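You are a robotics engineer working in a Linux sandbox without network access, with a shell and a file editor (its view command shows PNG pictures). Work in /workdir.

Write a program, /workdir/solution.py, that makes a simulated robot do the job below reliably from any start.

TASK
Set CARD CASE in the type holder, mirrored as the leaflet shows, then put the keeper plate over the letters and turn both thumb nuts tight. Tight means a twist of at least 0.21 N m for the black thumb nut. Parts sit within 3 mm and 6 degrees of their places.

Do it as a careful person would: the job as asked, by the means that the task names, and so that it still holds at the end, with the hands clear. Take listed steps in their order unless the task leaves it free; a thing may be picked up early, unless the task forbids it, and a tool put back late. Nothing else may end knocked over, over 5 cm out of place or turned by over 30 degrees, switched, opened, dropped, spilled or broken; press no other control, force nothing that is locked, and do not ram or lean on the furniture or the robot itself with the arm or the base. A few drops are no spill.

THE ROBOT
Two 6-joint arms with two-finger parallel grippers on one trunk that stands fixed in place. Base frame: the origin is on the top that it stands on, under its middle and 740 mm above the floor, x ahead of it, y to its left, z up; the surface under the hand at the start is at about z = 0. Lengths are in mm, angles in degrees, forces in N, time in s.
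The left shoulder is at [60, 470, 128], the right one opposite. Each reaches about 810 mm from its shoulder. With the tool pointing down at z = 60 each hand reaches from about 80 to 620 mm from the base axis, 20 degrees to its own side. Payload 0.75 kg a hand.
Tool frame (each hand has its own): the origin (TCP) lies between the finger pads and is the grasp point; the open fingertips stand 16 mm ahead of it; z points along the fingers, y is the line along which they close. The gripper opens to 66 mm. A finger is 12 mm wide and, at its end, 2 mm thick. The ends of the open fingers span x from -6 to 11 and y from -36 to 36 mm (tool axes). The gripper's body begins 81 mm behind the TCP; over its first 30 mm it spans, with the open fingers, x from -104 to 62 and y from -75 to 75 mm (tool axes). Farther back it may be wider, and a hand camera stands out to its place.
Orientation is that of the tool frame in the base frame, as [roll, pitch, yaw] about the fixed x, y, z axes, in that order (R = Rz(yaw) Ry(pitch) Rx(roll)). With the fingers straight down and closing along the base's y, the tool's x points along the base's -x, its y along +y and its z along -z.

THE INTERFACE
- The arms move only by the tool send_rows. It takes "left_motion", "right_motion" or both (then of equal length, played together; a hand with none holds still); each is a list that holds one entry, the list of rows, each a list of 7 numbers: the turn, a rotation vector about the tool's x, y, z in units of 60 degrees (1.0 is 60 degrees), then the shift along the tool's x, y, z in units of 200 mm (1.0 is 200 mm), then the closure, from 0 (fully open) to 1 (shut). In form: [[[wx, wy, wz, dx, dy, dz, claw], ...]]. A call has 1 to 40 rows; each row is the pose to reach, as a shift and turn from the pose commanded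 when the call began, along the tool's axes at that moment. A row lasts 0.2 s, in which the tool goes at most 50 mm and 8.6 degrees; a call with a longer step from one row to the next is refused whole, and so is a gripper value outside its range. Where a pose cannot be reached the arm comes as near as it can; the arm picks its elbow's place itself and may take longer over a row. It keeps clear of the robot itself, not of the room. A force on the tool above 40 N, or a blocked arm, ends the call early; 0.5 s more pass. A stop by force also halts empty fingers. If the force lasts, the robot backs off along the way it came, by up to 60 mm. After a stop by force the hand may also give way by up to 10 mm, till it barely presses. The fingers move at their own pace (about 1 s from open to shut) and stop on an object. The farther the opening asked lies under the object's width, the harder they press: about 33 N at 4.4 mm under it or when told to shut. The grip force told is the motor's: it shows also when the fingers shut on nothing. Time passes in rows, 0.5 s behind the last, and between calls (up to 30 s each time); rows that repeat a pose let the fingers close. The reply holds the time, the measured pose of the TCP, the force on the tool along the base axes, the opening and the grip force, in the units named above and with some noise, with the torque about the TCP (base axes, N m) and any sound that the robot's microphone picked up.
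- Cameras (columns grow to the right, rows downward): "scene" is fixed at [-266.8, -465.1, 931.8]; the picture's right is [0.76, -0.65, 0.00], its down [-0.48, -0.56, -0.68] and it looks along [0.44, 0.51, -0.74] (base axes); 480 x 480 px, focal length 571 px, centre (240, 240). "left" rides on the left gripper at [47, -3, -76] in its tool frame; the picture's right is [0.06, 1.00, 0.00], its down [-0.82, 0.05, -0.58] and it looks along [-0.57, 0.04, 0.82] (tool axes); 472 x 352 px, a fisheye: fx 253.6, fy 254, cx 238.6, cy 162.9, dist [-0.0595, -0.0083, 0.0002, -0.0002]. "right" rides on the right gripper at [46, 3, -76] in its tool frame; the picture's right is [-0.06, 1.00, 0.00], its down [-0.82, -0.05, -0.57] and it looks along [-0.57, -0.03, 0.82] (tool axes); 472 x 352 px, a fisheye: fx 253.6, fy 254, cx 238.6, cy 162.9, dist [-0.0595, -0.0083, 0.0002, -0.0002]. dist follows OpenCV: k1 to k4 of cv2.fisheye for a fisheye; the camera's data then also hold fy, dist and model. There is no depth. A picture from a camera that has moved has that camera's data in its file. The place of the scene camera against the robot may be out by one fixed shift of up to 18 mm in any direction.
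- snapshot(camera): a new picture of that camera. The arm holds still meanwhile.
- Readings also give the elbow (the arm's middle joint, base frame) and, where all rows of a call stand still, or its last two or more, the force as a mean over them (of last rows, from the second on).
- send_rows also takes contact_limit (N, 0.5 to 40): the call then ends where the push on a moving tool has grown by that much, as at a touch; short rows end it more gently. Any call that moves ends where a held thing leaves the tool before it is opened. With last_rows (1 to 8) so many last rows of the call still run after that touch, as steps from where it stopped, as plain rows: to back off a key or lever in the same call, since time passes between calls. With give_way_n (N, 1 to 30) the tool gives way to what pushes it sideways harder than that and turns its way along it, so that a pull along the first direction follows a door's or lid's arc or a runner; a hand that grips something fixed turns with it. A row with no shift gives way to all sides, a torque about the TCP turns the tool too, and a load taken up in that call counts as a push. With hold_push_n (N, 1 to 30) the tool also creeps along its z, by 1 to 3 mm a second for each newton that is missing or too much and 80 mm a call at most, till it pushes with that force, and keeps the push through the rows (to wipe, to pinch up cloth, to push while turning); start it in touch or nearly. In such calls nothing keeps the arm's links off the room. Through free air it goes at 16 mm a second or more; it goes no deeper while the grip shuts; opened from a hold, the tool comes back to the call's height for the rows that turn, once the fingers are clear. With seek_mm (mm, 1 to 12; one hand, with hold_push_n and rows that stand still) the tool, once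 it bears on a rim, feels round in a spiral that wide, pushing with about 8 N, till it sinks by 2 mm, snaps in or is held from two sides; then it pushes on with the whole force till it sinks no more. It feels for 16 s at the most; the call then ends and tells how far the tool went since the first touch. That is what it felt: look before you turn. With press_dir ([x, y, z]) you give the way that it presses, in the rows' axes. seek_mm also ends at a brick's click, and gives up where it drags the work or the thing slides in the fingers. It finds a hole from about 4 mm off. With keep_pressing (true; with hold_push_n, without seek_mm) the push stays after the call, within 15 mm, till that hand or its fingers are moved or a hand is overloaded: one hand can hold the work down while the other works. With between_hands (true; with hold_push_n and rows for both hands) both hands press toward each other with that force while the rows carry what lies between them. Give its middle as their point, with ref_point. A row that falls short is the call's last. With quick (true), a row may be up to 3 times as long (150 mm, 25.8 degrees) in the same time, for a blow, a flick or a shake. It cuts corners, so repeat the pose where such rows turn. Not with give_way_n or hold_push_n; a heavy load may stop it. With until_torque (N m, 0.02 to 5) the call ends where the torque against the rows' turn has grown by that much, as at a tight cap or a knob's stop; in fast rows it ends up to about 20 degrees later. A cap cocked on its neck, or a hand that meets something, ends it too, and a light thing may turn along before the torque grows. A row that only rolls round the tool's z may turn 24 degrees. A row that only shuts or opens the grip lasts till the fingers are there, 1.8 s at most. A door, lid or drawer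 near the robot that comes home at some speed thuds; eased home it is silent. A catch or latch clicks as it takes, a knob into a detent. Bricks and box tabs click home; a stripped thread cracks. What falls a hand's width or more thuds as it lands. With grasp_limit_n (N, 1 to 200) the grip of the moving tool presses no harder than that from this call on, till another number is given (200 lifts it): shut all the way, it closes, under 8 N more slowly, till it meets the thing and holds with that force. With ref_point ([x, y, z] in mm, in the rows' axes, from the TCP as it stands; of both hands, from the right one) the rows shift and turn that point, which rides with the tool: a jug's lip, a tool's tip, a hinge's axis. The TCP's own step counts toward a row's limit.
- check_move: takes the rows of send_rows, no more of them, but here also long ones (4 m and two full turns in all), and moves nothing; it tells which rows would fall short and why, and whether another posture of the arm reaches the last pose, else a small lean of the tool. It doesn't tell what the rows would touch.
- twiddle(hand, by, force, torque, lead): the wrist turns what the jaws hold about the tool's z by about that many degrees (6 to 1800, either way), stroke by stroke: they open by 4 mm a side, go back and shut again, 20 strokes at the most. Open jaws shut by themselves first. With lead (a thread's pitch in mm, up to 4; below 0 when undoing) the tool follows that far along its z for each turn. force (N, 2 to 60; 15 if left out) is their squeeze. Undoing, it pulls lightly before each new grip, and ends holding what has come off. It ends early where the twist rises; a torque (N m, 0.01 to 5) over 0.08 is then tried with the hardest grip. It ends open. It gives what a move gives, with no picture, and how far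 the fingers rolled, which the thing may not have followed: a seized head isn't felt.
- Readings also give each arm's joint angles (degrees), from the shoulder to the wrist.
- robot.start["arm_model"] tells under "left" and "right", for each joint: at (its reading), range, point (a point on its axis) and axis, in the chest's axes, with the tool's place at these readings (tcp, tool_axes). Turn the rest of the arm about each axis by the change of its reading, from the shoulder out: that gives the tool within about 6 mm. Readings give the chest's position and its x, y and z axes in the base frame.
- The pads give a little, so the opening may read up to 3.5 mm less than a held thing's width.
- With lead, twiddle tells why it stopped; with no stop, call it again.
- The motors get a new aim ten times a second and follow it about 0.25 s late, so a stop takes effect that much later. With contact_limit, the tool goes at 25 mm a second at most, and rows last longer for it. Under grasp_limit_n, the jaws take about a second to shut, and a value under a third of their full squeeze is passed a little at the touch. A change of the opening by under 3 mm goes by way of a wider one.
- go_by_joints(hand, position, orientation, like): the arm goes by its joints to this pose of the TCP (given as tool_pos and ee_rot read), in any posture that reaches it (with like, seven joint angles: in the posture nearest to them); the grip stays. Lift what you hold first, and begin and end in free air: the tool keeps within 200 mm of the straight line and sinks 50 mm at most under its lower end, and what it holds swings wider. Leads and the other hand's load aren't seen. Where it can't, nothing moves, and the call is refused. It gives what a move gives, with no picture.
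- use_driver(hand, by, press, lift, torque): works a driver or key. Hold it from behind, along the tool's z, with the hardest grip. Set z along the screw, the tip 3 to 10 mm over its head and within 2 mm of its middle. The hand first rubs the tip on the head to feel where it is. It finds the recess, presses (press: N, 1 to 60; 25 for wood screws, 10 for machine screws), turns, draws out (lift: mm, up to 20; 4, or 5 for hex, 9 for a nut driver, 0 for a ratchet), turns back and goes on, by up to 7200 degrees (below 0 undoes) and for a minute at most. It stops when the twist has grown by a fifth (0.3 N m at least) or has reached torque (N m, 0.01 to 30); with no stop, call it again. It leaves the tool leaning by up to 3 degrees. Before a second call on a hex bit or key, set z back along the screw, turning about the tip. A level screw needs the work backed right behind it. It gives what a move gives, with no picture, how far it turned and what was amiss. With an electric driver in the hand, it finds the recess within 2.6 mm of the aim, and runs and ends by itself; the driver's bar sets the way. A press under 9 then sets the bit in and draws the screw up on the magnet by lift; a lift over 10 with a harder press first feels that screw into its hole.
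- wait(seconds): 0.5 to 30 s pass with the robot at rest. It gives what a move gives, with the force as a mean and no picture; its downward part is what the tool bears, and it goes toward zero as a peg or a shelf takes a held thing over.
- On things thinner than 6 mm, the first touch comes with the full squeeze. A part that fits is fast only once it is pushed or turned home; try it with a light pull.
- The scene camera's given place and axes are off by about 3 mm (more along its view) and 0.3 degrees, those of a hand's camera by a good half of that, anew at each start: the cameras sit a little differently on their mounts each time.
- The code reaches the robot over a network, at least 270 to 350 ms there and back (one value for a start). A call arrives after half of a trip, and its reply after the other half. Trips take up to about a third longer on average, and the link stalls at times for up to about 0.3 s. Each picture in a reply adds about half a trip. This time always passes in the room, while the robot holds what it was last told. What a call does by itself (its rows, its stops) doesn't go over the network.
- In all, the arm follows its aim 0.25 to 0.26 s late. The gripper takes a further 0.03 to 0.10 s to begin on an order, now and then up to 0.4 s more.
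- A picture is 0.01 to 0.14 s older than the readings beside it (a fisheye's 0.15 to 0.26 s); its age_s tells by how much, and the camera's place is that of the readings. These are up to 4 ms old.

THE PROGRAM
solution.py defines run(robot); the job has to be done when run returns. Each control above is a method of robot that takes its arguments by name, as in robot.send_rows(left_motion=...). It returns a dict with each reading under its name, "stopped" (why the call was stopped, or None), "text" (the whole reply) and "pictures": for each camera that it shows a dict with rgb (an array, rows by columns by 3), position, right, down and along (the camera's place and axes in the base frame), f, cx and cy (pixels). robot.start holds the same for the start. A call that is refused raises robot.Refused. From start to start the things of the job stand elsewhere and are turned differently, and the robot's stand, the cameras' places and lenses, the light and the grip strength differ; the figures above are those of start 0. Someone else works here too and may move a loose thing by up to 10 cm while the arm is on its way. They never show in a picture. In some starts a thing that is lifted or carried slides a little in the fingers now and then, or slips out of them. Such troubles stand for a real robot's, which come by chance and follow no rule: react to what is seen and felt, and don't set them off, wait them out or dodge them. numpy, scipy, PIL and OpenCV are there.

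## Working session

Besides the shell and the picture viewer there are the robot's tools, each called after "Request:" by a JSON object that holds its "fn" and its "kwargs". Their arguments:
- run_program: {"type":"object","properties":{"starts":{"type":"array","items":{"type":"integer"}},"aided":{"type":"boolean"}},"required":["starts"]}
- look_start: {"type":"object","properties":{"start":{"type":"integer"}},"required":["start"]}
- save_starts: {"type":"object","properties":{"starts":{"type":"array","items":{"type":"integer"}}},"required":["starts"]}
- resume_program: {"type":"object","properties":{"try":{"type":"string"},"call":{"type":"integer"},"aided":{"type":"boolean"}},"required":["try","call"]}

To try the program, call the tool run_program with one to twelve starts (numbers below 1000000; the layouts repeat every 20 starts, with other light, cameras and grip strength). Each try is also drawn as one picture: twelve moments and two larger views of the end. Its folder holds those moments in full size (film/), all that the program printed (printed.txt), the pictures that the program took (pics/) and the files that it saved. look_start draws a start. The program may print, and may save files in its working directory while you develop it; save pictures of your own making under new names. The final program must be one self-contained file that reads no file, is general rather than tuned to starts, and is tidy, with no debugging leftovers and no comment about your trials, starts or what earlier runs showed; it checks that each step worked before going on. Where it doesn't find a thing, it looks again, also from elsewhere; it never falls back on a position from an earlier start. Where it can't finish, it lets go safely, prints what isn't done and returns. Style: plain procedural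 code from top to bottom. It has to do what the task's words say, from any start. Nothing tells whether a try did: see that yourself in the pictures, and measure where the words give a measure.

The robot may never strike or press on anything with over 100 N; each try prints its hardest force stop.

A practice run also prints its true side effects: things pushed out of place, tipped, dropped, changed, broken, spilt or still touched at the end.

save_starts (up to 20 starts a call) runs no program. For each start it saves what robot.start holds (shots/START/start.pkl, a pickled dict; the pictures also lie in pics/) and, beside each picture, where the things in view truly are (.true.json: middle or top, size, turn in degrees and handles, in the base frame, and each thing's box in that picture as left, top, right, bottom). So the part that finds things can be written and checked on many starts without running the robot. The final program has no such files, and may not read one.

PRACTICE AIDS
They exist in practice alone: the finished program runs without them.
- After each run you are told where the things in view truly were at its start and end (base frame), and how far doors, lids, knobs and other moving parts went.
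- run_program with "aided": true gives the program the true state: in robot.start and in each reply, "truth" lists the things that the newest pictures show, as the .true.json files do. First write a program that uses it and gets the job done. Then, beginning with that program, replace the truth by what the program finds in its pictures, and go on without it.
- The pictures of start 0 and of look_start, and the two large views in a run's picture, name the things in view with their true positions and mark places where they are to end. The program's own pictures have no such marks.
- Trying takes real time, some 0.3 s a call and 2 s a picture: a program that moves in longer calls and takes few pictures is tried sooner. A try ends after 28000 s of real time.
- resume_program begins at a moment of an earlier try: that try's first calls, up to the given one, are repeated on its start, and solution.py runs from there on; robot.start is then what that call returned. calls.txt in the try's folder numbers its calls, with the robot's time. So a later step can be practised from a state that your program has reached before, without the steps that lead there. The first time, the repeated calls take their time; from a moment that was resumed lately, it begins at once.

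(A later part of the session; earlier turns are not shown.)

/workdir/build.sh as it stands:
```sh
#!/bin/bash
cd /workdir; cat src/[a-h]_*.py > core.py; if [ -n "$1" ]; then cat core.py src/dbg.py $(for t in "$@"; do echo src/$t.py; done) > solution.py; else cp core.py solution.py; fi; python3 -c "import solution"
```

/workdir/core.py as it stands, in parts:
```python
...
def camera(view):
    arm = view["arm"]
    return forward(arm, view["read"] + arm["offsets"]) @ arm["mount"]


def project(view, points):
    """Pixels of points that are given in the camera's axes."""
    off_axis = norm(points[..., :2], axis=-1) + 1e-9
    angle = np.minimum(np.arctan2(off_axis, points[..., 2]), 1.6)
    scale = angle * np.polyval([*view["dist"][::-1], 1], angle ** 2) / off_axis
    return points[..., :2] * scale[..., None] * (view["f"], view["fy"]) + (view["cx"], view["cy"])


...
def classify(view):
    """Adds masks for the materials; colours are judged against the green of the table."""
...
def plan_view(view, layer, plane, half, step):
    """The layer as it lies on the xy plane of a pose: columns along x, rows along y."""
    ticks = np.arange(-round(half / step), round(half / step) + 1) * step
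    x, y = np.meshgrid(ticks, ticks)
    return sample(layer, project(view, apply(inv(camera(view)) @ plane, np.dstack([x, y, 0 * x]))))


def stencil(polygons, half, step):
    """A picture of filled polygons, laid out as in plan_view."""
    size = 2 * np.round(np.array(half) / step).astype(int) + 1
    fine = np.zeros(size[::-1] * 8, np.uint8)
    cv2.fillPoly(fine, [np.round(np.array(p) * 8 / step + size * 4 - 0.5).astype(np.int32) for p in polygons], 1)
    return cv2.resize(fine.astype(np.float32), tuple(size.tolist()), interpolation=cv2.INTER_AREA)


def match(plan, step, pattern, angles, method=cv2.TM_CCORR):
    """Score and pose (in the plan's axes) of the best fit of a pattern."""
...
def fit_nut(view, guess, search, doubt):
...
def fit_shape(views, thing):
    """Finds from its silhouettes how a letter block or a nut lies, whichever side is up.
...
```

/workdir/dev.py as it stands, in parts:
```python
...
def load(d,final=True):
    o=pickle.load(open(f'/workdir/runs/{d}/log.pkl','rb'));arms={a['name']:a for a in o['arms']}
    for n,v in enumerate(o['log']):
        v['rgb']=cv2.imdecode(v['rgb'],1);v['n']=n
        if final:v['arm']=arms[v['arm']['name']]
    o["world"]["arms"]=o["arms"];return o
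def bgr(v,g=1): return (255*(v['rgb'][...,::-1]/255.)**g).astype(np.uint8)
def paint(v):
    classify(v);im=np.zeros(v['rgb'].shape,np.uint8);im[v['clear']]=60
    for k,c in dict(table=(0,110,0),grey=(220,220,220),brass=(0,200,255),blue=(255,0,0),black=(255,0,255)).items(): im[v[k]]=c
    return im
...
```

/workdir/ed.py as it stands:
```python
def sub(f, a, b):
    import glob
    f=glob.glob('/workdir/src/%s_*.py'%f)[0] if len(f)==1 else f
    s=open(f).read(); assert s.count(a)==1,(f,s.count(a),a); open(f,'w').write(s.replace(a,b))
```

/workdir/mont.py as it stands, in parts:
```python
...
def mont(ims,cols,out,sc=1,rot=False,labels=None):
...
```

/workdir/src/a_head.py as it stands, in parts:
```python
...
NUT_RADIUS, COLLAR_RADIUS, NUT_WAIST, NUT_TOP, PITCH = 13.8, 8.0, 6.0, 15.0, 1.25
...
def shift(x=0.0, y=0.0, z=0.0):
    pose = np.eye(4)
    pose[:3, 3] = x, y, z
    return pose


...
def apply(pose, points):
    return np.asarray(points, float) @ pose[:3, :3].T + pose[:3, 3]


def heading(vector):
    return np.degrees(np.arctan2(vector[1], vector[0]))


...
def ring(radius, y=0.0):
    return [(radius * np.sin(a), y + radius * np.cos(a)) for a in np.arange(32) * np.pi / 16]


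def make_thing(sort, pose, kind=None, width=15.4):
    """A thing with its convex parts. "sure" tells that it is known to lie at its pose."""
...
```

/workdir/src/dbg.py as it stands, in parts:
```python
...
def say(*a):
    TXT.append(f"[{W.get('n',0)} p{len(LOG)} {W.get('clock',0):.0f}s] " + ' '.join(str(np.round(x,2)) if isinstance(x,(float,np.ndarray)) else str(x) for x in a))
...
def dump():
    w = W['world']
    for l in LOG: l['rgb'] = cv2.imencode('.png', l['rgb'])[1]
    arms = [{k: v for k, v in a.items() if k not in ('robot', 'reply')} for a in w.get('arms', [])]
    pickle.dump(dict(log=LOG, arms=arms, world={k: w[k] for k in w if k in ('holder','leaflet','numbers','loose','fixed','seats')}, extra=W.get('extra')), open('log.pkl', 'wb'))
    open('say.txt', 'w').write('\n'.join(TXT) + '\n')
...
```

```bash
cd /workdir && for s in 10 12 14; do echo == $s; grep -E "shape|examined|DROP|raise|relay|SETBACK|pick|STOP" runs/017_start$s/say.txt | cut -c1-200 | head -90; done; cat mont.py
```

```text
== 10
[48 p18 105s] SETBACK the right hand can't make out the type holder
[97 p36 212s] SETBACK the right hand can't make out the type holder
[146 p54 314s] SETBACK the right hand can't make out the type holder
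[195 p72 415s] SETBACK the right hand can't make out the type holder
[244 p90 519s] SETBACK the right hand can't make out the type holder
== 12
[62 p22 141s]    examined True TRUE blue keeper plate [248.0, -418.0, 18.0] -5.0 0
[81 p28 179s] shape nut [ 183.51 -132.88   11.24] lean 90.12 [ 0.96  0.29 -0.  ] 13.4 0.62 [0. 0. 0.] [(np.float32(0.998), 139)]
[81 p28 179s]    examined True TRUE black thumb nut [181.0, -130.0, 8.0] 26.0 0
[98 p33 223s] shape nut [72.52 31.34 12.82] lean 146.03 [ 0.11  0.55 -0.83] 13.4 0.63 [0.   0.   0.13] [(np.float32(0.977), 144)]
[98 p33 223s]    examined True TRUE black thumb nut [70.0, 38.0, 8.0] -99.0 0
[114 p38 249s] check_move STOP None [('left hand would fall short', "row 21 (row 21: the arm would meet the robot's body; short by 24.0 mm and 4.0 degrees; no clear posture reaches the last pose from 
[115 p38 249s] check_move STOP None [('left hand would fall short', "row 20 (row 20: the arm would meet the robot's body; short by 3.0 mm and 1.0 degrees; no clear posture reaches the last pose from h
[116 p38 249s] check_move STOP None [('left hand would fall short', "row 24 (row 24: the arm would meet the robot's body; short by 20.0 mm and 8.0 degrees; no clear posture reaches the last pose from 
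[117 p38 249s] check_move STOP None [('left hand would fall short', "row 21 (row 21: the arm would meet the robot's body; short by 12.0 mm and 2.0 degrees; no clear posture reaches the last pose from 
[123 p39 275s] check_move STOP None [('left hand would fall short', "row 3, 4, 5, 6, 7, 8, 9, 10, 11, 12, 13, 14, 15, 16, 17, 18, 19 (row 3: the arm would meet the robot's body; short by 2.0 mm and 5.
[123 p39 275s]    examined False TRUE brass letter e block [102.0, 230.0, 13.0] -156.0 0
[136 p40 306s] pick right nut width 26.6 27.6 tilt 28.0 [ 0.05  9.63 19.17]
[137 p40 309s] raise right [ 123.25 -225.53    1.95] 14.12
[154 p43 350s] shape nut [ 127.18 -224.75   14.5 ] lean 119.3 [-0.73 -0.48 -0.49] 13.4 0.1 [0.01 0.   0.01] [(np.float32(0.651), 62)]
[154 p43 350s]    examined False TRUE black thumb nut [122.0, -224.0, 14.0] -74.0 90
[154 p43 350s] SETBACK the nut is not where it was put
[197 p59 442s] shape nut [ 126.66 -224.11   14.49] lean 118.59 [-0.62 -0.62 -0.48] 13.4 0.09 [0. 0. 0.] [(np.float32(0.623), 63)]
[197 p59 442s]    examined False TRUE black thumb nut [122.0, -224.0, 14.0] -74.0 90
[208 p62 474s] shape nut [72.86 31.39 12.48] lean 146.76 [ 0.06  0.54 -0.84] 13.4 0.67 [0.01 0.   0.14] [(np.float32(0.96), 39)]
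[208 p62 474s]    examined True TRUE black thumb nut [70.0, 38.0, 8.0] -99.0 0
[209 p62 474s] check_move STOP None [('left hand would fall short', "row 18, 19, 20, 21 (row 18: the arm would meet the robot's body; short by 51.0 mm and 2.0 degrees; no clear posture reaches the las
[210 p62 474s] check_move STOP None [('left hand would fall short', "row 18, 19, 20, 21 (row 18: the arm would meet the robot's body; short by 51.0 mm and 2.0 degrees; no clear posture reaches the las
[213 p62 490s] check_move STOP None [('right hand would fall short', "row 15, 16, 17, 18 (row 15: the arm would meet the robot's body; short by 44.0 mm and 0.0 degrees; no clear posture reaches the la
[214 p62 490s] check_move STOP None [('left hand would fall short', "row 25, 26, 27, 28 (row 25: the arm would meet the robot's body; short by 46.0 mm and 1.0 degrees; no clear posture reaches the las
[215 p62 490s] check_move STOP None [('right hand would fall short', "row 15, 16, 17, 18 (row 15: the arm would meet the robot's body; short by 42.0 mm and 0.0 degrees; no clear posture reaches the la
[215 p62 490s] SETBACK the nut is out of reach
[257 p78 577s] shape nut [ 127.8  -226.53   12.96] lean 105.9 [-0.95 -0.15 -0.27] 13.4 0.09 [0. 0. 0.] [(np.float32(0.931), 101)]
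[257 p78 577s]    examined False TRUE black thumb nut [122.0, -224.0, 14.0] -74.0 90
[268 p81 611s] shape nut [72.09 34.21 11.42] lean 37.5 [ 0.36 -0.49  0.79] 13.4 0.61 [0.01 0.   0.19] [(np.float32(0.994), 144)]
[268 p81 611s]    examined True TRUE black thumb nut [70.0, 38.0, 8.0] -99.0 0
[269 p81 611s] check_move STOP None [('left hand would fall short', "row 15, 16, 17, 18 (row 15: the arm would meet the robot's body; short by 63.0 mm and 2.0 degrees; no clear posture reaches the las
[270 p81 611s] check_move STOP None [('left hand would fall short', "row 12, 13, 14, 15 (row 12: the arm would meet the robot's body; short by 63.0 mm and 2.0 degrees; no clear posture reaches the las
[271 p81 611s] check_move STOP None [('left hand would fall short', "row 15, 16, 17, 18 (row 15: the arm would meet the robot's body; short by 63.0 mm and 2.0 degrees; no clear posture reaches the las
[272 p81 611s] check_move STOP None [('left hand would fall short', "row 12, 13, 14, 15 (row 12: the arm would meet the robot's body; short by 63.0 mm and 3.0 degrees; no clear posture reaches the las
[273 p81 611s] check_move STOP None [('left hand would fall short', "row 15, 16, 17, 18 (row 15: the arm would meet the robot's body; short by 63.0 mm and 2.0 degrees; no clear posture reaches the las
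[274 p81 611s] check_move STOP None [('left hand would fall short', "row 14, 15, 16, 17 (row 14: the arm would meet the robot's body; short by 63.0 mm and 2.0 degrees; no clear posture reaches the las
[275 p81 611s] check_move STOP None [('left hand would fall short', "row 14, 15, 16, 17 (row 14: the arm would meet the robot's body; short by 63.0 mm and 2.0 degrees; no clear posture reaches the las
[276 p81 611s] check_move STOP None [('left hand would fall short', "row 14, 15, 16, 17 (row 14: the arm would meet the robot's body; short by 63.0 mm and 1.0 degrees; no clear posture reaches the las
[277 p81 611s] check_move STOP None [('left hand would fall short', "row 15, 16, 17, 18 (row 15: the arm would meet the robot's body; short by 63.0 mm and 2.0 degrees; no clear posture reaches the las
[278 p81 611s] check_move STOP None [('left hand would fall short', "row 12, 13, 14, 15 (row 12: the arm would meet the robot's body; short by 63.0 mm and 2.0 degrees; no clear posture reaches the las
[279 p81 611s] check_move STOP None [('left hand would fall short', "row 15, 16, 17, 18 (row 15: the arm would meet the robot's body; short by 63.0 mm and 2.0 degrees; no clear posture reaches the las
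[280 p81 611s] check_move STOP None [('left hand would fall short', "row 12, 13, 14, 15 (row 12: the arm would meet the robot's body; short by 63.0 mm and 3.0 degrees; no clear posture reaches the las
[281 p81 611s] check_move STOP None [('left hand would fall short', "row 15, 16, 17, 18 (row 15: the arm would meet the robot's body; short by 63.0 mm and 2.0 degrees; no clear posture reaches the las
[282 p81 611s] check_move STOP None [('left hand would fall short', "row 14, 15, 16, 17 (row 14: the arm would meet the robot's body; short by 63.0 mm and 2.0 degrees; no clear posture reaches the las
[283 p81 611s] check_move STOP None [('left hand would fall short', "row 14, 15, 16, 17 (row 14: the arm would meet the robot's body; short by 63.0 mm and 2.0 degrees; no clear posture reaches the las
[284 p81 611s] check_move STOP None [('left hand would fall short', "row 14, 15, 16, 17 (row 14: the arm would meet the robot's body; short by 63.0 mm and 1.0 degrees; no clear posture reaches the las
[285 p81 611s] check_move STOP None [('left hand would fall short', "row 15, 16, 17, 18 (row 15: the arm would meet the robot's body; short by 63.0 mm and 2.0 degrees; no clear posture reaches the las
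[286 p81 611s] check_move STOP None [('left hand would fall short', "row 12, 13, 14, 15 (row 12: the arm would meet the robot's body; short by 63.0 mm and 2.0 degrees; no clear posture reaches the las
[287 p81 611s] check_move STOP None [('left hand would fall short', "row 15, 16, 17, 18 (row 15: the arm would meet the robot's body; short by 63.0 mm and 2.0 degrees; no clear posture reaches the las
[288 p81 611s] check_move STOP None [('left hand would fall short', "row 12, 13, 14, 15 (row 12: the arm would meet the robot's body; short by 63.0 mm and 3.0 degrees; no clear posture reaches the las
[289 p81 611s] check_move STOP None [('left hand would fall short', "row 15, 16, 17, 18 (row 15: the arm would meet the robot's body; short by 63.0 mm and 2.0 degrees; no clear posture reaches the las
[290 p81 611s] check_move STOP None [('left hand would fall short', "row 14, 15, 16, 17 (row 14: the arm would meet the robot's body; short by 63.0 mm and 2.0 degrees; no clear posture reaches the las
[291 p81 611s] check_move STOP None [('left hand would fall short', "row 14, 15, 16, 17 (row 14: the arm would meet the robot's body; short by 63.0 mm and 2.0 degrees; no clear posture reaches the las
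[292 p81 611s] check_move STOP None [('left hand would fall short', "row 14, 15, 16, 17 (row 14: the arm would meet the robot's body; short by 63.0 mm and 1.0 degrees; no clear posture reaches the las
[295 p81 641s] check_move STOP None [('right hand would fall short', "row 14, 15, 16, 17 (row 14: the arm would meet the robot's body; short by 50.0 mm and 0.0 degrees; no clear posture reaches the la
[296 p81 641s] check_move STOP None [('right hand would fall short', "row 14, 15, 16, 17 (row 14: the arm would meet the robot's body; short by 46.0 mm and 0.0 degrees; no clear posture reaches the la
[297 p81 641s] check_move STOP None [('right hand would fall short', "row 14, 15, 16, 17 (row 14: the arm would meet the robot's body; short by 47.0 mm and 0.0 degrees; no clear posture reaches the la
[298 p81 641s] check_move STOP None [('right hand would fall short', "row 14, 15, 16, 17 (row 14: the arm would meet the robot's body; short by 42.0 mm and 0.0 degrees; no clear posture reaches the la
[299 p81 641s] check_move STOP None [('right hand would fall short', "row 14, 15, 16, 17 (row 14: the arm would meet the robot's body; short by 46.0 mm and 0.0 degrees; no clear posture reaches the la
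[300 p81 641s] check_move STOP None [('right hand would fall short', "row 14, 15, 16, 17 (row 14: the arm would meet the robot's body; short by 43.0 mm and 0.0 degrees; no clear posture reaches the la
[301 p81 641s] check_move STOP None [('right hand would fall short', "row 14, 15, 16, 17 (row 14: the arm would meet the robot's body; short by 41.0 mm and 0.0 degrees; no clear posture reaches the la
[302 p81 641s] check_move STOP None [('right hand would fall short', "row 14, 15, 16, 17 (row 14: the arm would meet the robot's body; short by 39.0 mm and 0.0 degrees; no clear posture reaches the la
[303 p81 641s] check_move STOP None [('right hand would fall short', "row 14, 15, 16, 17 (row 14: the arm would meet the robot's body; short by 50.0 mm and 0.0 degrees; no clear posture reaches the la
[304 p81 641s] check_move STOP None [('right hand would fall short', "row 14, 15, 16, 17 (row 14: the arm would meet the robot's body; short by 46.0 mm and 0.0 degrees; no clear posture reaches the la
[305 p81 641s] check_move STOP None [('right hand would fall short', "row 14, 15, 16, 17 (row 14: the arm would meet the robot's body; short by 47.0 mm and 0.0 degrees; no clear posture reaches the la
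[306 p81 641s] check_move STOP None [('right hand would fall short', "row 14, 15, 16, 17 (row 14: the arm would meet the robot's body; short by 42.0 mm and 0.0 degrees; no clear posture reaches the la
[307 p81 641s] check_move STOP None [('right hand would fall short', "row 14, 15, 16, 17 (row 14: the arm would meet the robot's body; short by 46.0 mm and 0.0 degrees; no clear posture reaches the la
[308 p81 641s] check_move STOP None [('right hand would fall short', "row 14, 15, 16, 17 (row 14: the arm would meet the robot's body; short by 43.0 mm and 0.0 degrees; no clear posture reaches the la
[309 p81 641s] check_move STOP None [('right hand would fall short', "row 14, 15, 16, 17 (row 14: the arm would meet the robot's body; short by 41.0 mm and 0.0 degrees; no clear posture reaches the la
[310 p81 641s] check_move STOP None [('right hand would fall short', "row 14, 15, 16, 17 (row 14: the arm would meet the robot's body; short by 39.0 mm and 0.0 degrees; no clear posture reaches the la
[311 p81 641s] check_move STOP None [('right hand would fall short', "row 14, 15, 16, 17 (row 14: the arm would meet the robot's body; short by 50.0 mm and 0.0 degrees; no clear posture reaches the la
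[312 p81 641s] check_move STOP None [('right hand would fall short', "row 14, 15, 16, 17 (row 14: the arm would meet the robot's body; short by 46.0 mm and 0.0 degrees; no clear posture reaches the la
[313 p81 641s] check_move STOP None [('right hand would fall short', "row 14, 15, 16, 17 (row 14: the arm would meet the robot's body; short by 47.0 mm and 0.0 degrees; no clear posture reaches the la
[314 p81 641s] check_move STOP None [('right hand would fall short', "row 14, 15, 16, 17 (row 14: the arm would meet the robot's body; short by 42.0 mm and 0.0 degrees; no clear posture reaches the la
[315 p81 641s] check_move STOP None [('right hand would fall short', "row 14, 15, 16, 17 (row 14: the arm would meet the robot's body; short by 46.0 mm and 0.0 degrees; no clear posture reaches the la
[316 p81 641s] check_move STOP None [('right hand would fall short', "row 14, 15, 16, 17 (row 14: the arm would meet the robot's body; short by 43.0 mm and 0.0 degrees; no clear posture reaches the la
[317 p81 641s] check_move STOP None [('right hand would fall short', "row 14, 15, 16, 17 (row 14: the arm would meet the robot's body; short by 41.0 mm and 0.0 degrees; no clear posture reaches the la
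[318 p81 641s] check_move STOP None [('right hand would fall short', "row 14, 15, 16, 17 (row 14: the arm would meet the robot's body; short by 39.0 mm and 0.0 degrees; no clear posture reaches the la
[319 p81 641s] check_move STOP None [('left hand would fall short', "row 25, 26, 27, 28 (row 25: the arm would meet the robot's body; short by 50.0 mm and 1.0 degrees; no clear posture reaches the las
[320 p81 641s] check_move STOP None [('right hand would fall short', "row 14, 15, 16, 17 (row 14: the arm would meet the robot's body; short by 50.0 mm and 0.0 degrees; no clear posture reaches the la
[320 p81 641s] SETBACK the nut is out of reach
[362 p97 737s] shape nut [ 127.18 -224.5    14.12] lean 118.12 [-0.74 -0.49 -0.47] 13.4 0.07 [0.   0.   0.02] [(np.float32(0.562), 59)]
[362 p97 737s]    examined False TRUE black thumb nut [122.0, -224.0, 14.0] -74.0 90
[373 p100 768s] shape nut [73.6  31.02 12.37] lean 142.5 [-0.09  0.6  -0.79] 13.4 0.62 [0.02 0.   0.17] [(np.float32(0.994), 40)]
[373 p100 768s]    examined True TRUE black thumb nut [70.0, 38.0, 8.0] -99.0 0
[373 p100 768s] SETBACK the nut is out of reach
[417 p116 863s] shape nut [ 127.23 -224.71   14.62] lean 121.78 [-0.64 -0.56 -0.53] 13.4 0.09 [0.01 0.   0.  ] [(np.float32(0.743), 60)]
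[417 p116 863s]    examined False TRUE black thumb nut [122.0, -224.0, 14.0] -74.0 90
[428 p119 894s] shape nut [72.8  30.92 12.4 ] lean 144.21 [-0.02  0.58 -0.81] 13.4 0.65 [0.02 0.   0.15] [(np.float32(0.981), 137)]
[428 p119 894s]    examined True TRUE black thumb nut [70.0, 38.0, 8.0] -99.0 0
== 14
[55 p20 118s]    examined True TRUE blue keeper plate [222.0, -257.0, 18.0] 12.0 0
[65 p23 145s] shape nut [ 418.14 -196.91    8.18] lean 85.71 [-0.99  0.13  0.07] 13.4 0.5 [0. 0. 0.] [(np.float32(0.986), 108)]
[65 p23 145s]    examined True TRUE black thumb nut [420.0, -193.0, 8.0] 179.0 0
[106 p36 220s] shape nut [216.19 427.82  11.48] lean 137.88 [-0.63  0.24 -0.74] 13.4 0.67 [0. 0. 0.] [(np.float32(0.969), 143)]
[106 p36 220s]    examined True TRUE black thumb nut [213.0, 431.0, 8.0] 38.0 0
[117 p37 249s] pick right nut width 26.7 27.6 tilt 28.0 [-8.86 -0.76 19.88]
[118 p37 251s] raise right [ 274.84 -331.25    1.34] 9.71
[135 p40 291s] shape nut [ 268.94 -334.     13.92] lean 96.78 [-0.67 -0.73 -0.12] 13.4 0.37 [0.   0.01 0.  ] [(np.float32(0.871), 82)]
[135 p40 291s]    examined True TRUE black thumb nut [273.0, -330.0, 14.0] 170.0 90
[136 p40 291s] check_move STOP None [('right hand would fall short', "row 17, 18, 19, 20 (row 17: the arm would meet the robot's body; short by 52.0 mm and 1.0 degrees; no clear posture reaches the la
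[137 p40 291s] check_move STOP None [('right hand would fall short', "row 16, 17, 18, 19 (row 16: the arm would meet the robot's body; short by 29.0 mm and 0.0 degrees; no clear posture reaches the la
[138 p40 291s] check_move STOP None [('right hand would fall short', "row 17, 18, 19, 20 (row 17: the arm would meet the robot's body; short by 41.0 mm and 0.0 degrees; no clear posture reaches the la
[139 p40 291s] check_move STOP None [('right hand would fall short', "row 17, 18, 19, 20 (row 17: the arm would meet the robot's body; short by 52.0 mm and 1.0 degrees; no clear posture reaches the la
[140 p40 291s] check_move STOP None [('right hand would fall short', "row 16, 17, 18, 19 (row 16: the arm would meet the robot's body; short by 29.0 mm and 0.0 degrees; no clear posture reaches the la
[141 p40 291s] check_move STOP None [('right hand would fall short', "row 16, 17, 18, 19 (row 16: the arm would meet the robot's body; short by 19.0 mm and 0.0 degrees; no clear posture reaches the la
[142 p40 291s] check_move STOP None [('right hand would fall short', "row 17, 18, 19, 20 (row 17: the arm would meet the robot's body; short by 41.0 mm and 0.0 degrees; no clear posture reaches the la
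[154 p41 318s] pick right nut width 26.6 27.6 tilt 36.0 [ 2.88 12.6  13.11]
[155 p41 321s] raise right [ 277.29 -327.52    3.6 ] 26.78
[172 p44 356s] shape nut [ 275.55 -323.95    9.49] lean 80.15 [-0.97  0.17  0.17] 13.4 0.54 [0. 0. 0.] [(np.float32(0.978), 91)]
[172 p44 356s]    examined True TRUE black thumb nut [279.0, -321.0, 8.0] 97.0 0
[183 p45 381s] pick right nut width 26.2 27.6 tilt 32.0 [-0.4   7.12 21.22]
[184 p45 383s] raise right [ 275. -330.    0.] 0.0
[201 p48 423s] shape nut [ 278.56 -332.23   15.26] lean 96.79 [-0.69 -0.71 -0.12] 13.4 0.39 [0.   0.01 0.  ] [(np.float32(0.863), 80)]
[201 p48 423s]    examined True TRUE black thumb nut [283.0, -327.0, 14.0] -10.0 90
[202 p48 423s] check_move STOP None [('right hand would fall short', "row 17, 18, 19, 20 (row 17: the arm would meet the robot's body; short by 51.0 mm and 1.0 degrees; no clear posture reaches the la
[203 p48 423s] check_move STOP None [('right hand would fall short', "row 17, 18, 19, 20 (row 17: the arm would meet the robot's body; short by 27.0 mm and 0.0 degrees; no clear posture reaches the la
[204 p48 423s] check_move STOP None [('right hand would fall short', "row 17, 18, 19, 20 (row 17: the arm would meet the robot's body; short by 51.0 mm and 1.0 degrees; no clear posture reaches the la
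[205 p48 423s] check_move STOP None [('right hand would fall short', "row 17, 18, 19, 20 (row 17: the arm would meet the robot's body; short by 27.0 mm and 0.0 degrees; no clear posture reaches the la
[206 p48 423s] check_move STOP None [('right hand would fall short', "row 16, 17, 18, 19 (row 16: the arm would meet the robot's body; short by 14.0 mm and 0.0 degrees; no clear posture reaches the la
[207 p48 423s] check_move STOP None [('right hand would fall short', "row 19 (row 19: the arm would meet the robot's body; short by 5.0 mm and 0.0 degrees; no clear posture reaches the last pose from 
[208 p48 423s] check_move STOP None [('right hand would fall short', "row 17, 18, 19, 20 (row 17: the arm would meet the robot's body; short by 51.0 mm and 1.0 degrees; no clear posture reaches the la
[215 p49 443s] pick right nut width 0.0 27.6 tilt 0.0 [ 0.37 12.28  4.91]
[215 p49 443s] SETBACK the fingers missed the nut
[257 p63 525s] pick left nut width 26.8 27.6 tilt 0.0 [ 2.45  5.38 -1.91]
[258 p63 527s] relay left [248.89 303.19 -12.04]
[275 p66 564s] shape nut [244.15 297.22  10.99] lean 144.13 [-0.43  0.4  -0.81] 13.4 0.67 [0. 0. 0.] [(np.float32(0.985), 142)]
[275 p66 564s]    examined True TRUE black thumb nut [242.0, 301.0, 8.0] 98.0 0
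[282 p67 583s] pick left nut width 26.4 27.6 tilt 0.0 [-2.14  4.05 -2.48]
[283 p67 586s] relay left [249.2  301.31 -37.98]
[300 p70 621s] shape nut [244.3  296.33  11.05] lean 142.02 [-0.32  0.53 -0.79] 13.4 0.7 [0.01 0.   0.  ] [(np.float32(0.971), 36)]
[300 p70 621s]    examined True TRUE black thumb nut [243.0, 301.0, 8.0] 157.0 0
[301 p70 621s] check_move STOP None [('left hand would fall short', "row 23, 24, 25, 26 (row 23: the arm would meet the robot's body; short by 45.0 mm and 1.0 degrees; no clear posture reaches the las
[302 p70 621s] check_move STOP None [('left hand would fall short', "row 24, 25, 26, 27 (row 24: the arm would meet the robot's body; short by 34.0 mm and 1.0 degrees; no clear posture reaches the las
[303 p70 621s] check_move STOP None [('left hand would fall short', "row 23, 24, 25, 26 (row 23: the arm would meet the robot's body; short by 45.0 mm and 1.0 degrees; no clear posture reaches the las
[304 p70 621s] check_move STOP None [('left hand would fall short', "row 25, 26, 27, 28 (row 25: the arm would meet the robot's body; short by 23.0 mm and 0.0 degrees; no clear posture reaches the las
[314 p71 643s] pick left nut width 26.7 27.6 tilt 36.0 [-3.22 10.84  3.01]
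[315 p71 646s] raise left [251.01 296.72  10.12] 66.02
[332 p74 681s] shape nut [245.22 305.54  12.07] lean 82.04 [ 0.83 -0.54  0.14] 13.4 0.43 [0. 0. 0.] []
[332 p74 681s]    examined True TRUE black thumb nut [244.0, 307.0, 14.0] -117.0 90
[343 p75 703s] pick left nut width 26.7 27.6 tilt 32.0 [-7.37  1.38 20.98]
[344 p75 706s] raise left [245. 300.   0.] 0.0
[361 p78 746s] shape nut [244.03 294.61  10.96] lean 145.0 [-0.29  0.5  -0.82] 13.4 0.67 [0.01 0.   0.  ] [(np.float32(0.987), 101)]
[361 p78 746s]    examined True TRUE black thumb nut [243.0, 299.0, 8.0] -137.0 0
[362 p78 746s] check_move STOP None [('left hand would fall short', "row 23, 24, 25, 26 (row 23: the arm would meet the robot's body; short by 45.0 mm and 1.0 degrees; no clear posture reaches the las
[363 p78 746s] check_move STOP None [('left hand would fall short', "row 24, 25, 26, 27 (row 24: the arm would meet the robot's body; short by 34.0 mm and 1.0 degrees; no clear posture reaches the las
[364 p78 746s] check_move STOP None [('left hand would fall short', "row 23, 24, 25, 26 (row 23: the arm would meet the robot's body; short by 45.0 mm and 1.0 degrees; no clear posture reaches the las
[365 p78 746s] check_move STOP None [('left hand would fall short', "row 24, 25, 26, 27 (row 24: the arm would meet the robot's body; short by 24.0 mm and 0.0 degrees; no clear posture reaches the las
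[373 p79 764s] pick left nut width 26.2 27.6 tilt 36.0 [-3.74 10.27  2.43]
[374 p79 767s] raise left [251.06 296.5   10.72] 69.0
[391 p82 802s] shape nut [243.16 297.06  12.38] lean 80.84 [ 0.82 -0.55  0.16] 13.4 0.38 [0. 0. 0.] []
[391 p82 802s]    examined True TRUE black thumb nut [242.0, 300.0, 14.0] -120.0 90
[399 p83 820s] pick left nut width 26.8 27.6 tilt 32.0 [-6.93  2.2  21.13]
[400 p83 823s] raise left [245. 300.   0.] 0.0
[417 p86 863s] shape nut [245.67 294.39  11.34] lean 140.43 [-0.46  0.44 -0.77] 13.4 0.69 [0.01 0.   0.  ] [(np.float32(0.963), 92)]
[417 p86 863s]    examined True TRUE black thumb nut [244.0, 298.0, 8.0] -40.0 0
[417 p86 863s] SETBACK a nut lies on its side
[460 p102 952s] shape nut [245.69 294.55  10.96] lean 141.82 [-0.44  0.43 -0.79] 13.4 0.68 [0.01 0.   0.  ] [(np.float32(0.969), 145)]
[460 p102 952s]    examined True TRUE black thumb nut [244.0, 298.0, 8.0] -40.0 0
[471 p103 975s] pick left nut width 26.7 27.6 tilt 0.0 [-0.9   5.   -2.29]
[472 p103 977s] relay left [249.47 301.22 -34.6 ]
[489 p106 1012s] shape nut [243.22 297.76  11.56] lean 137.9 [-0.54  0.39 -0.74] 13.4 0.69 [0.02 0.   0.  ] [(np.float32(0.98), 140)]
[489 p106 1012s]    examined True TRUE black thumb nut [241.0, 302.0, 8.0] 21.0 0
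[496 p107 1029s] pick left nut width 26.8 27.6 tilt 0.0 [-1.67  5.67 -1.91]
[497 p107 1032s] relay left [249.59 302.06 -36.43]
[514 p110 1067s] shape nut [243.43 296.19  11.06] lean 141.57 [-0.49  0.38 -0.78] 13.4 0.69 [0.02 0.   0.  ] [(np.float32(0.975), 90)]
[514 p110 1067s]    examined True TRUE black thumb nut [242.0, 300.0, 8.0] 80.0 0
[521 p111 1084s] pick left nut width 26.8 27.6 tilt 0.0 [ 0.22  5.13 -2.26]
[522 p111 1087s] relay left [249.32 301.75 -27.43]
[539 p114 1122s] shape nut [245.45 297.08  11.09] lean 143.36 [-0.39  0.45 -0.8 ] 13.4 0.69 [0.01 0.   0.  ] [(np.float32(0.974), 90)]
[539 p114 1122s]    examined True TRUE black thumb nut [244.0, 301.0, 8.0] 140.0 0
[551 p115 1144s] pick left nut width 26.4 27.6 tilt 0.0 [-1.38  4.54 -2.42]
[552 p115 1147s] relay left [248.4  302.91 -26.67]
[569 p118 1184s] shape nut [244.42 295.75  11.09] lean 145.0 [-0.29  0.5  -0.82] 13.4 0.69 [0. 0. 0.] [(np.float32(0.957), 90)]
[569 p118 1184s]    examined True TRUE black thumb nut [243.0, 300.0, 8.0] -127.0 0
[570 p118 1184s] check_move STOP None [('left hand would fall short', "row 23, 24, 25, 26 (row 23: the arm would meet the robot's body; short by 45.0 mm and 1.0 degrees; no clear posture reaches the l
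[571 p118 1184s] check_move STOP None [('left hand would fall short', "row 24, 25, 26, 27 (row 24: the arm would meet the robot's body; short by 34.0 mm and 1.0 degrees; no clear posture reaches the l
[572 p118 1184s] check_move STOP None [('left hand would fall short', "row 23, 24, 25, 26 (row 23: the arm would meet the robot's body; short by 45.0 mm and 1.0 degrees; no clear posture reaches the l
[573 p118 1184s] check_move STOP None [('left hand would fall short', "row 24, 25, 26, 27 (row 24: the arm would meet the robot's body; short by 24.0 mm and 0.0 degrees; no clear posture reaches the l
[583 p119 1205s] pick left nut width 26.6 27.6 tilt 36.0 [-1.9  10.76  2.43]
[584 p119 1208s] raise left [251.06 296.5   10.73] 69.0
import sys,glob,cv2,numpy as np
def mont(ims,cols,out,sc=1,rot=False,labels=None):
    o=[]
    H=max(i.shape[0] for i in ims);W=max(i.shape[1] for i in ims)
    for k,im in enumerate(ims):
        if im.ndim==2: im=cv2.cvtColor(im,cv2.COLOR_GRAY2BGR)
        if rot: im=im[::-1,::-1]
        c=np.zeros((H,W,3),np.uint8);c[:im.shape[0],:im.shape[1]]=im
        c=cv2.resize(c,None,fx=sc,fy=sc,interpolation=cv2.INTER_CUBIC if sc>=1 else cv2.INTER_AREA)
        if labels: cv2.putText(c,str(labels[k]),(3,13),0,0.45,(0,255,255),1)
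        o.append(c)
    while len(o)%cols:o.append(o[0]*0)
    cv2.imwrite(out,np.vstack([np.hstack(o[i:i+cols]) for i in range(0,len(o),cols)]))
if __name__=='__main__':
    d,out,cols,sc,rot=sys.argv[1:6]
    fs=[f for n in sys.argv[6:] for f in sorted(glob.glob(f'{d}/pics/{int(n):03d}_*.png'))]
    mont([cv2.imread(f) for f in fs],int(cols),out,float(sc),int(rot),[f.split('/')[-1] for f in fs])
```

```bash
cd /workdir && cat > nutdata.py <<'EOF'
from dev import *
import re
cases=[]
for d in ('017_start9','017_start12','017_start14'):
    o=load(d);L=o['log']
    lines=open(f'runs/{d}/say.txt').read().split('\n')
    for i,l in enumerate(lines):
        if 'shape nut' in l:
            p=int(re.search(r' p(\d+) ',l).group(1))
            m=re.search(r'TRUE (.*) \[(.*)\] (\S+) (\S+)',lines[i+1])
            if not m: continue
            c=np.array([float(x) for x in m.group(2).split(',')])
            g=np.array([float(x) for x in re.search(r'nut \[(.*?)\]',l).group(1).split()])
            views=[v for v in L[p-3:p] if 'peer' in v['by']]
            cases.append(dict(d=d,p=p,name=m.group(1),c=c,yaw=float(m.group(3)),tilt=float(m.group(4)),g=g,views=views))
pickle.dump(cases,open('nutcases.pkl','wb'))
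from collections import Counter
print(len(cases),Counter((c['d'],c['name'][:11],c['tilt']) for c in cases))
EOF
python3 nutdata.py; cat > nv.py <<'EOF'
from dev import *
cases=pickle.load(open('nutcases.pkl','rb'))
sel=[];seen={}
for c in cases:
    k=(c['d'],c['tilt'])
    if 'nut' in c['name'] and seen.get(k,0)<1: seen[k]=seen.get(k,0)+1; sel.append(c)
ims=[];lab=[]
for c in sel:
    for v in c['views']:
        u=project(v,apply(inv(camera(v)),c['g'])).astype(int)
        sl=np.s_[max(0,u[1]-36):u[1]+36,max(0,u[0]-36):u[0]+36]
        ims+= [bgr(v,.7)[sl],paint(v)[sl]];lab+=[f"{c['d'][-2:]} {c['p']} {c['tilt']}",'']
mont(ims,6,'v/n.png',2.6,labels=lab)
EOF
python3 nv.py
```

```text
118 Counter({('017_start14', 'black thumb', 0.0): 52, ('017_start14', 'black thumb', 90.0): 29, ('017_start9', 'black thumb', 90.0): 15, ('017_start9', 'black thumb', 0.0): 8, ('017_start12', 'black thumb', 0.0): 7, ('017_start12', 'black thumb', 90.0): 6, ('017_start9', 'black thumb', 180.0): 1})
```

View /workdir/v/n.png

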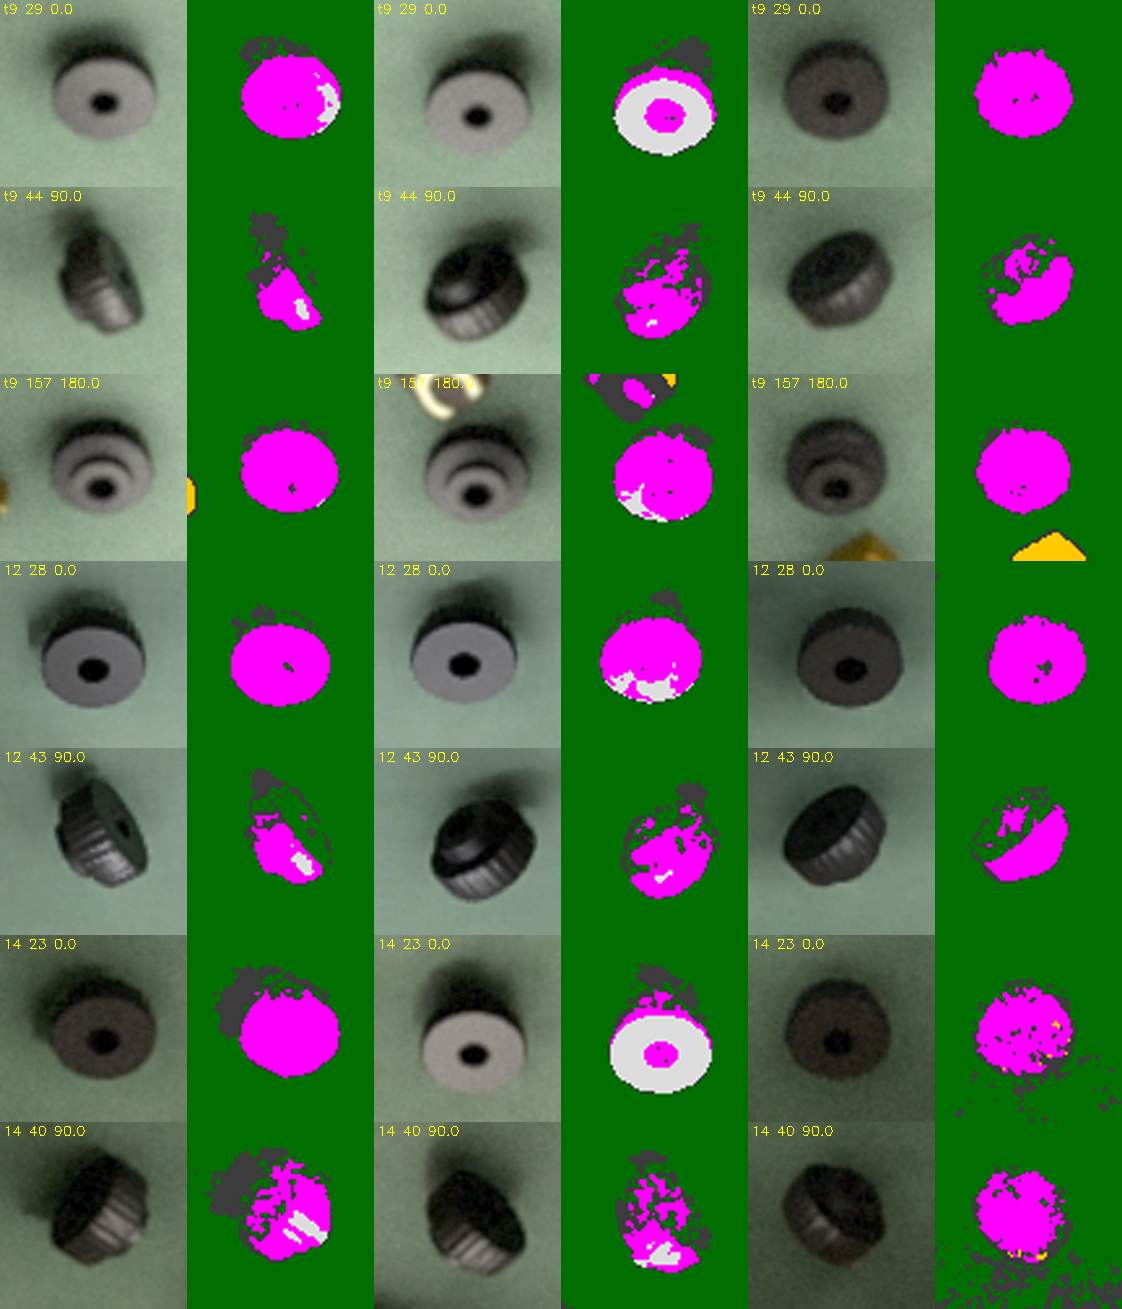

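```bash
cd /workdir && cat > nv2.py <<'EOF'
from dev import *
cases=pickle.load(open('nutcases.pkl','rb'))
def face(view,pose):
    plan=plan_view(view,view['light'],pose@shift(z=NUT_TOP),10,.5)
    pat=cv2.GaussianBlur(1-stencil([ring(3.6)],(8.5,8.5),.5),(0,0),1.5)
    return min(match(plan,.5,pat,[a],cv2.TM_CCOEFF_NORMED)[0] for a in (0,))
res={}
for c in cases:
    for v in c['views']:
        classify(v)
        g=shift(*c['g'][:2])
        pose,share=fit_nut(v,g,15,(3,3,.01,.01,.01,.01))
        res.setdefault(c['tilt'],[]).append((share,face(v,pose)))
for k,r in res.items():
    r=np.array(r);print(k,len(r),np.percentile(r[:,0],[0,5,50,95,100]),np.percentile(r[:,1],[0,5,50,95,100]))
EOF
./build.sh && python3 nv2.py
```

```text
0.0 201 [0.44 0.55 0.7  0.84 0.89] [0.69 0.84 0.94 0.97 0.98]
90.0 150 [0.17 0.27 0.42 0.61 0.73] [-0.18 -0.    0.23  0.32  0.37]
180.0 3 [0.33 0.33 0.36 0.44 0.45] [0.24 0.25 0.32 0.35 0.35]
```

```bash
cd /workdir && cat > nv3.py <<'EOF'
from dev import *
cases=pickle.load(open('nutcases.pkl','rb'))
sel=[];seen={}
for c in cases:
    k=(c['d'],c['tilt'])
    if 'nut' in c['name'] and seen.get(k,0)<1: seen[k]=seen.get(k,0)+1; sel.append(c)
ims=[];lab=[]
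for c in sel:
    if c['tilt']==0 and c['d']!='017_start14': continue
    for v in c['views']:
        classify(v)
        u=project(v,apply(inv(camera(v)),c['g'])).astype(int)
        sl=np.s_[max(0,u[1]-36):u[1]+36,max(0,u[0]-36):u[0]+36]
        viv=cv2.GaussianBlur(v['vivid'],(0,0),1)/np.median(v['vivid'][v['table']])
        li=cv2.GaussianBlur(v['light'],(0,0),.7)
        m=v['black']|v['grey']|(li<14)
        ims+= [bgr(v,.7)[sl],np.uint8(np.clip(viv*400,0,255))[sl],np.uint8(m*255)[sl]];lab+=[f"{c['d'][-2:]} {c['p']} {c['tilt']}",'','']
mont(ims,9,'v/n.png',1.8,labels=lab)
EOF
python3 nv3.py
```

```text
(no output)
```

View /workdir/v/n.png

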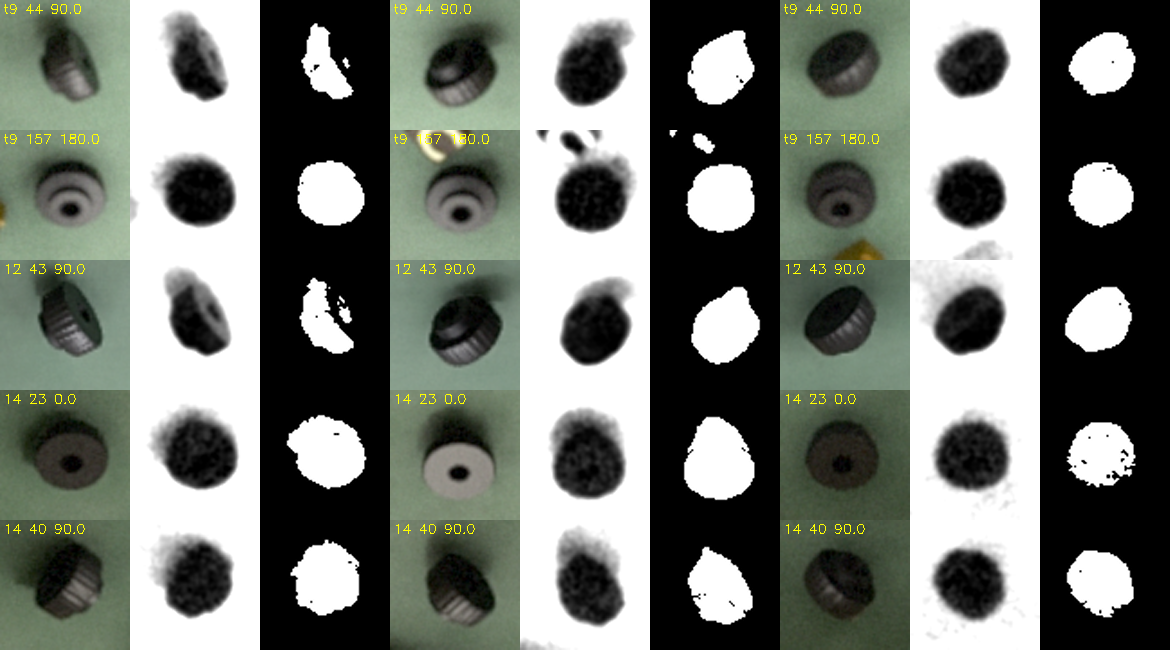

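```bash
cd /workdir && python3 - <<'EOF'
from ed import sub
sub('c','''    view.update(clear=clear, light=(r + g + b) / 3, bluish=b - r, vivid=np.maximum(2 * g - r - b, b - r))
''','''    view.update(clear=clear, light=(r + g + b) / 3, bluish=b - r, vivid=np.maximum(2 * g - r - b, b - r))
    view["dull"] = np.clip(1.6 - 4 * cv2.GaussianBlur(view["vivid"], (0, 0), 1) / np.median(view["vivid"][green]), -1, 1)
''')
sub('e','''    return np.float32(view["black"]) - (view["table"] | view["blue"])
''','''    return np.float32(view["dull"] * (view["clear"] & ~view["brass"] & ~(view["grey"] & (view["light"] > 105))))
''')
EOF
./build.sh && cat > nv4.py <<'EOF'
from dev import *
cases=pickle.load(open('nutcases.pkl','rb'))
core.say=lambda *a:R.append(a)
sel=[];seen={}
for c in cases:
    k=(c['d'],c['tilt'],tuple(c['c']))
    if seen.get(k,0)<1: seen[k]=seen.get(k,0)+1; sel.append(c)
sel=[c for c in sel if c['tilt']>0][::2][:12]+[c for c in sel if c['tilt']==180]+[c for c in sel if c['tilt']==0][:4]
for waist in (6,4.5):
  core.NUT_WAIST=waist
  for c in sel:
    R=[]
    t=make_thing('nut',shift(*c['g'][:2]))
    ok=fit_shape([classify(v) for v in c['views']],t);a=R[-1]
    print(waist,c['d'][-2:],c['p'],c['tilt'],ok,a[2]-c['c'],round(a[4]),round(heading(a[5])),round(float(a[7]),2),a[8],[(float(round(float(x),3)),y) for x,y in a[9]])
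EOF
python3 nv4.py
```

```text
6 t9 44 90.0 True [-3.71  0.3  -2.31] 95 -168 0.77 [0.06 0.09 0.  ] [(0.957, 83)]
6 t9 157 180.0 True [-4.3  -1.69 -1.81] 144 85 0.86 [0.   0.07 0.  ] [(0.999, 164)]
6 t9 225 90.0 True [-2.53 -1.11 -2.39] 95 88 0.88 [0.01 0.15 0.12] [(0.992, 145)]
6 14 40 90.0 True [-5.3  -2.15 -1.89] 86 -106 0.83 [0.04 0.07 0.  ] [(0.982, 91)]
6 14 74 90.0 True [ 0.32 -1.62 -1.73] 89 -30 0.85 [0.   0.16 0.07] [(0.908, 88)]
6 14 122 90.0 True [ 0.03 -1.8  -1.67] 90 -26 0.81 [0.   0.1  0.04] [(0.913, 87)]
6 14 182 90.0 True [-4.22 -3.29 -1.49] 83 -43 0.86 [0.03 0.07 0.  ] [(0.938, 90)]
6 14 214 90.0 True [-5.23 -3.65 -1.59] 80 -54 0.86 [0.1  0.04 0.  ] [(0.954, 90)]
6 14 254 90.0 True [-4.51 -1.77 -1.48] 86 -99 0.83 [0.04 0.06 0.  ] [(0.992, 94)]
6 14 299 90.0 True [-5.62 -2.17 -1.33] 88 -100 0.82 [0.02 0.05 0.  ] [(0.987, 91)]
6 14 356 90.0 True [ 0.07 -2.36 -1.96] 85 -57 0.85 [0.  0.1 0. ] [(0.902, 92)]
6 14 447 90.0 True [ 0.03 -1.56 -1.78] 84 -44 0.84 [0.   0.16 0.01] []
6 t9 157 180.0 True [-4.3  -1.69 -1.81] 144 85 0.86 [0.   0.07 0.  ] [(0.999, 164)]
6 t9 29 0.0 True [-2.97 -0.13  3.19] 172 149 0.83 [0.   0.04 0.  ] []
6 t9 40 0.0 True [-2.31 -0.53  2.57] 174 154 0.84 [0. 0. 0.] [(0.998, 5)]
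6 t9 67 0.0 True [-2.88 -0.94  2.48] 173 107 0.85 [0. 0. 0.] [(0.999, 4)]
6 t9 71 0.0 True [-2.89 -0.66 -3.17] 10 -29 0.85 [0.   0.03 0.  ] [(0.999, 159)]
4.5 t9 44 90.0 True [-3.52  0.21 -2.66] 97 -168 0.75 [0.05 0.05 0.  ] [(0.963, 84)]
4.5 t9 157 180.0 True [-4.1  -1.73 -2.61] 142 91 0.84 [0.   0.06 0.  ] [(0.999, 34)]
4.5 t9 225 90.0 True [-2.45 -0.99 -2.45] 96 85 0.87 [0.01 0.13 0.13] [(0.993, 78)]
4.5 14 40 90.0 True [-5.16 -2.55 -1.99] 88 -110 0.82 [0.04 0.06 0.  ] [(0.988, 92)]
4.5 14 74 90.0 True [ 1.27 -1.84 -2.49] 80 -38 0.83 [0.   0.15 0.01] [(0.919, 92)]
4.5 14 122 90.0 True [ 0.5  -1.84 -2.14] 87 -29 0.81 [0.   0.1  0.01] [(0.925, 90)]
4.5 14 182 90.0 True [-3.64 -3.47 -2.08] 81 -46 0.85 [0.04 0.02 0.  ] [(0.942, 102)]
4.5 14 214 90.0 True [-5.16 -3.83 -2.16] 81 -52 0.85 [0.09 0.02 0.  ] [(0.963, 90)]
4.5 14 254 90.0 True [-4.86 -2.14 -1.59] 87 -96 0.81 [0.04 0.06 0.  ] [(0.995, 93)]
4.5 14 299 90.0 True [-5.74 -2.3  -1.45] 89 -103 0.8 [0.02 0.05 0.  ] [(0.993, 92)]
4.5 14 356 90.0 True [ 0.56 -2.88 -2.7 ] 79 -50 0.84 [0.   0.04 0.  ] [(0.931, 104)]
4.5 14 447 90.0 True [ 0.43 -2.09 -2.29] 85 -46 0.82 [0.   0.13 0.01] [(0.93, 99)]
4.5 t9 157 180.0 True [-4.1  -1.73 -2.61] 142 91 0.84 [0.   0.06 0.  ] [(0.999, 34)]
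4.5 t9 29 0.0 True [-3.49 -0.25 -2.26] 11 -11 0.8 [0.   0.01 0.  ] [(1.0, 172)]
4.5 t9 40 0.0 True [-2.44 -0.47 -3.59] 1 1 0.8 [0. 0. 0.] [(0.999, 176)]
4.5 t9 67 0.0 True [-2.7  -0.35  0.89] 176 162 0.81 [0. 0. 0.] [(1.0, 4)]
4.5 t9 71 0.0 True [-2.54 -0.62 -3.11] 2 133 0.81 [0.   0.01 0.  ] [(0.999, 176)]
```

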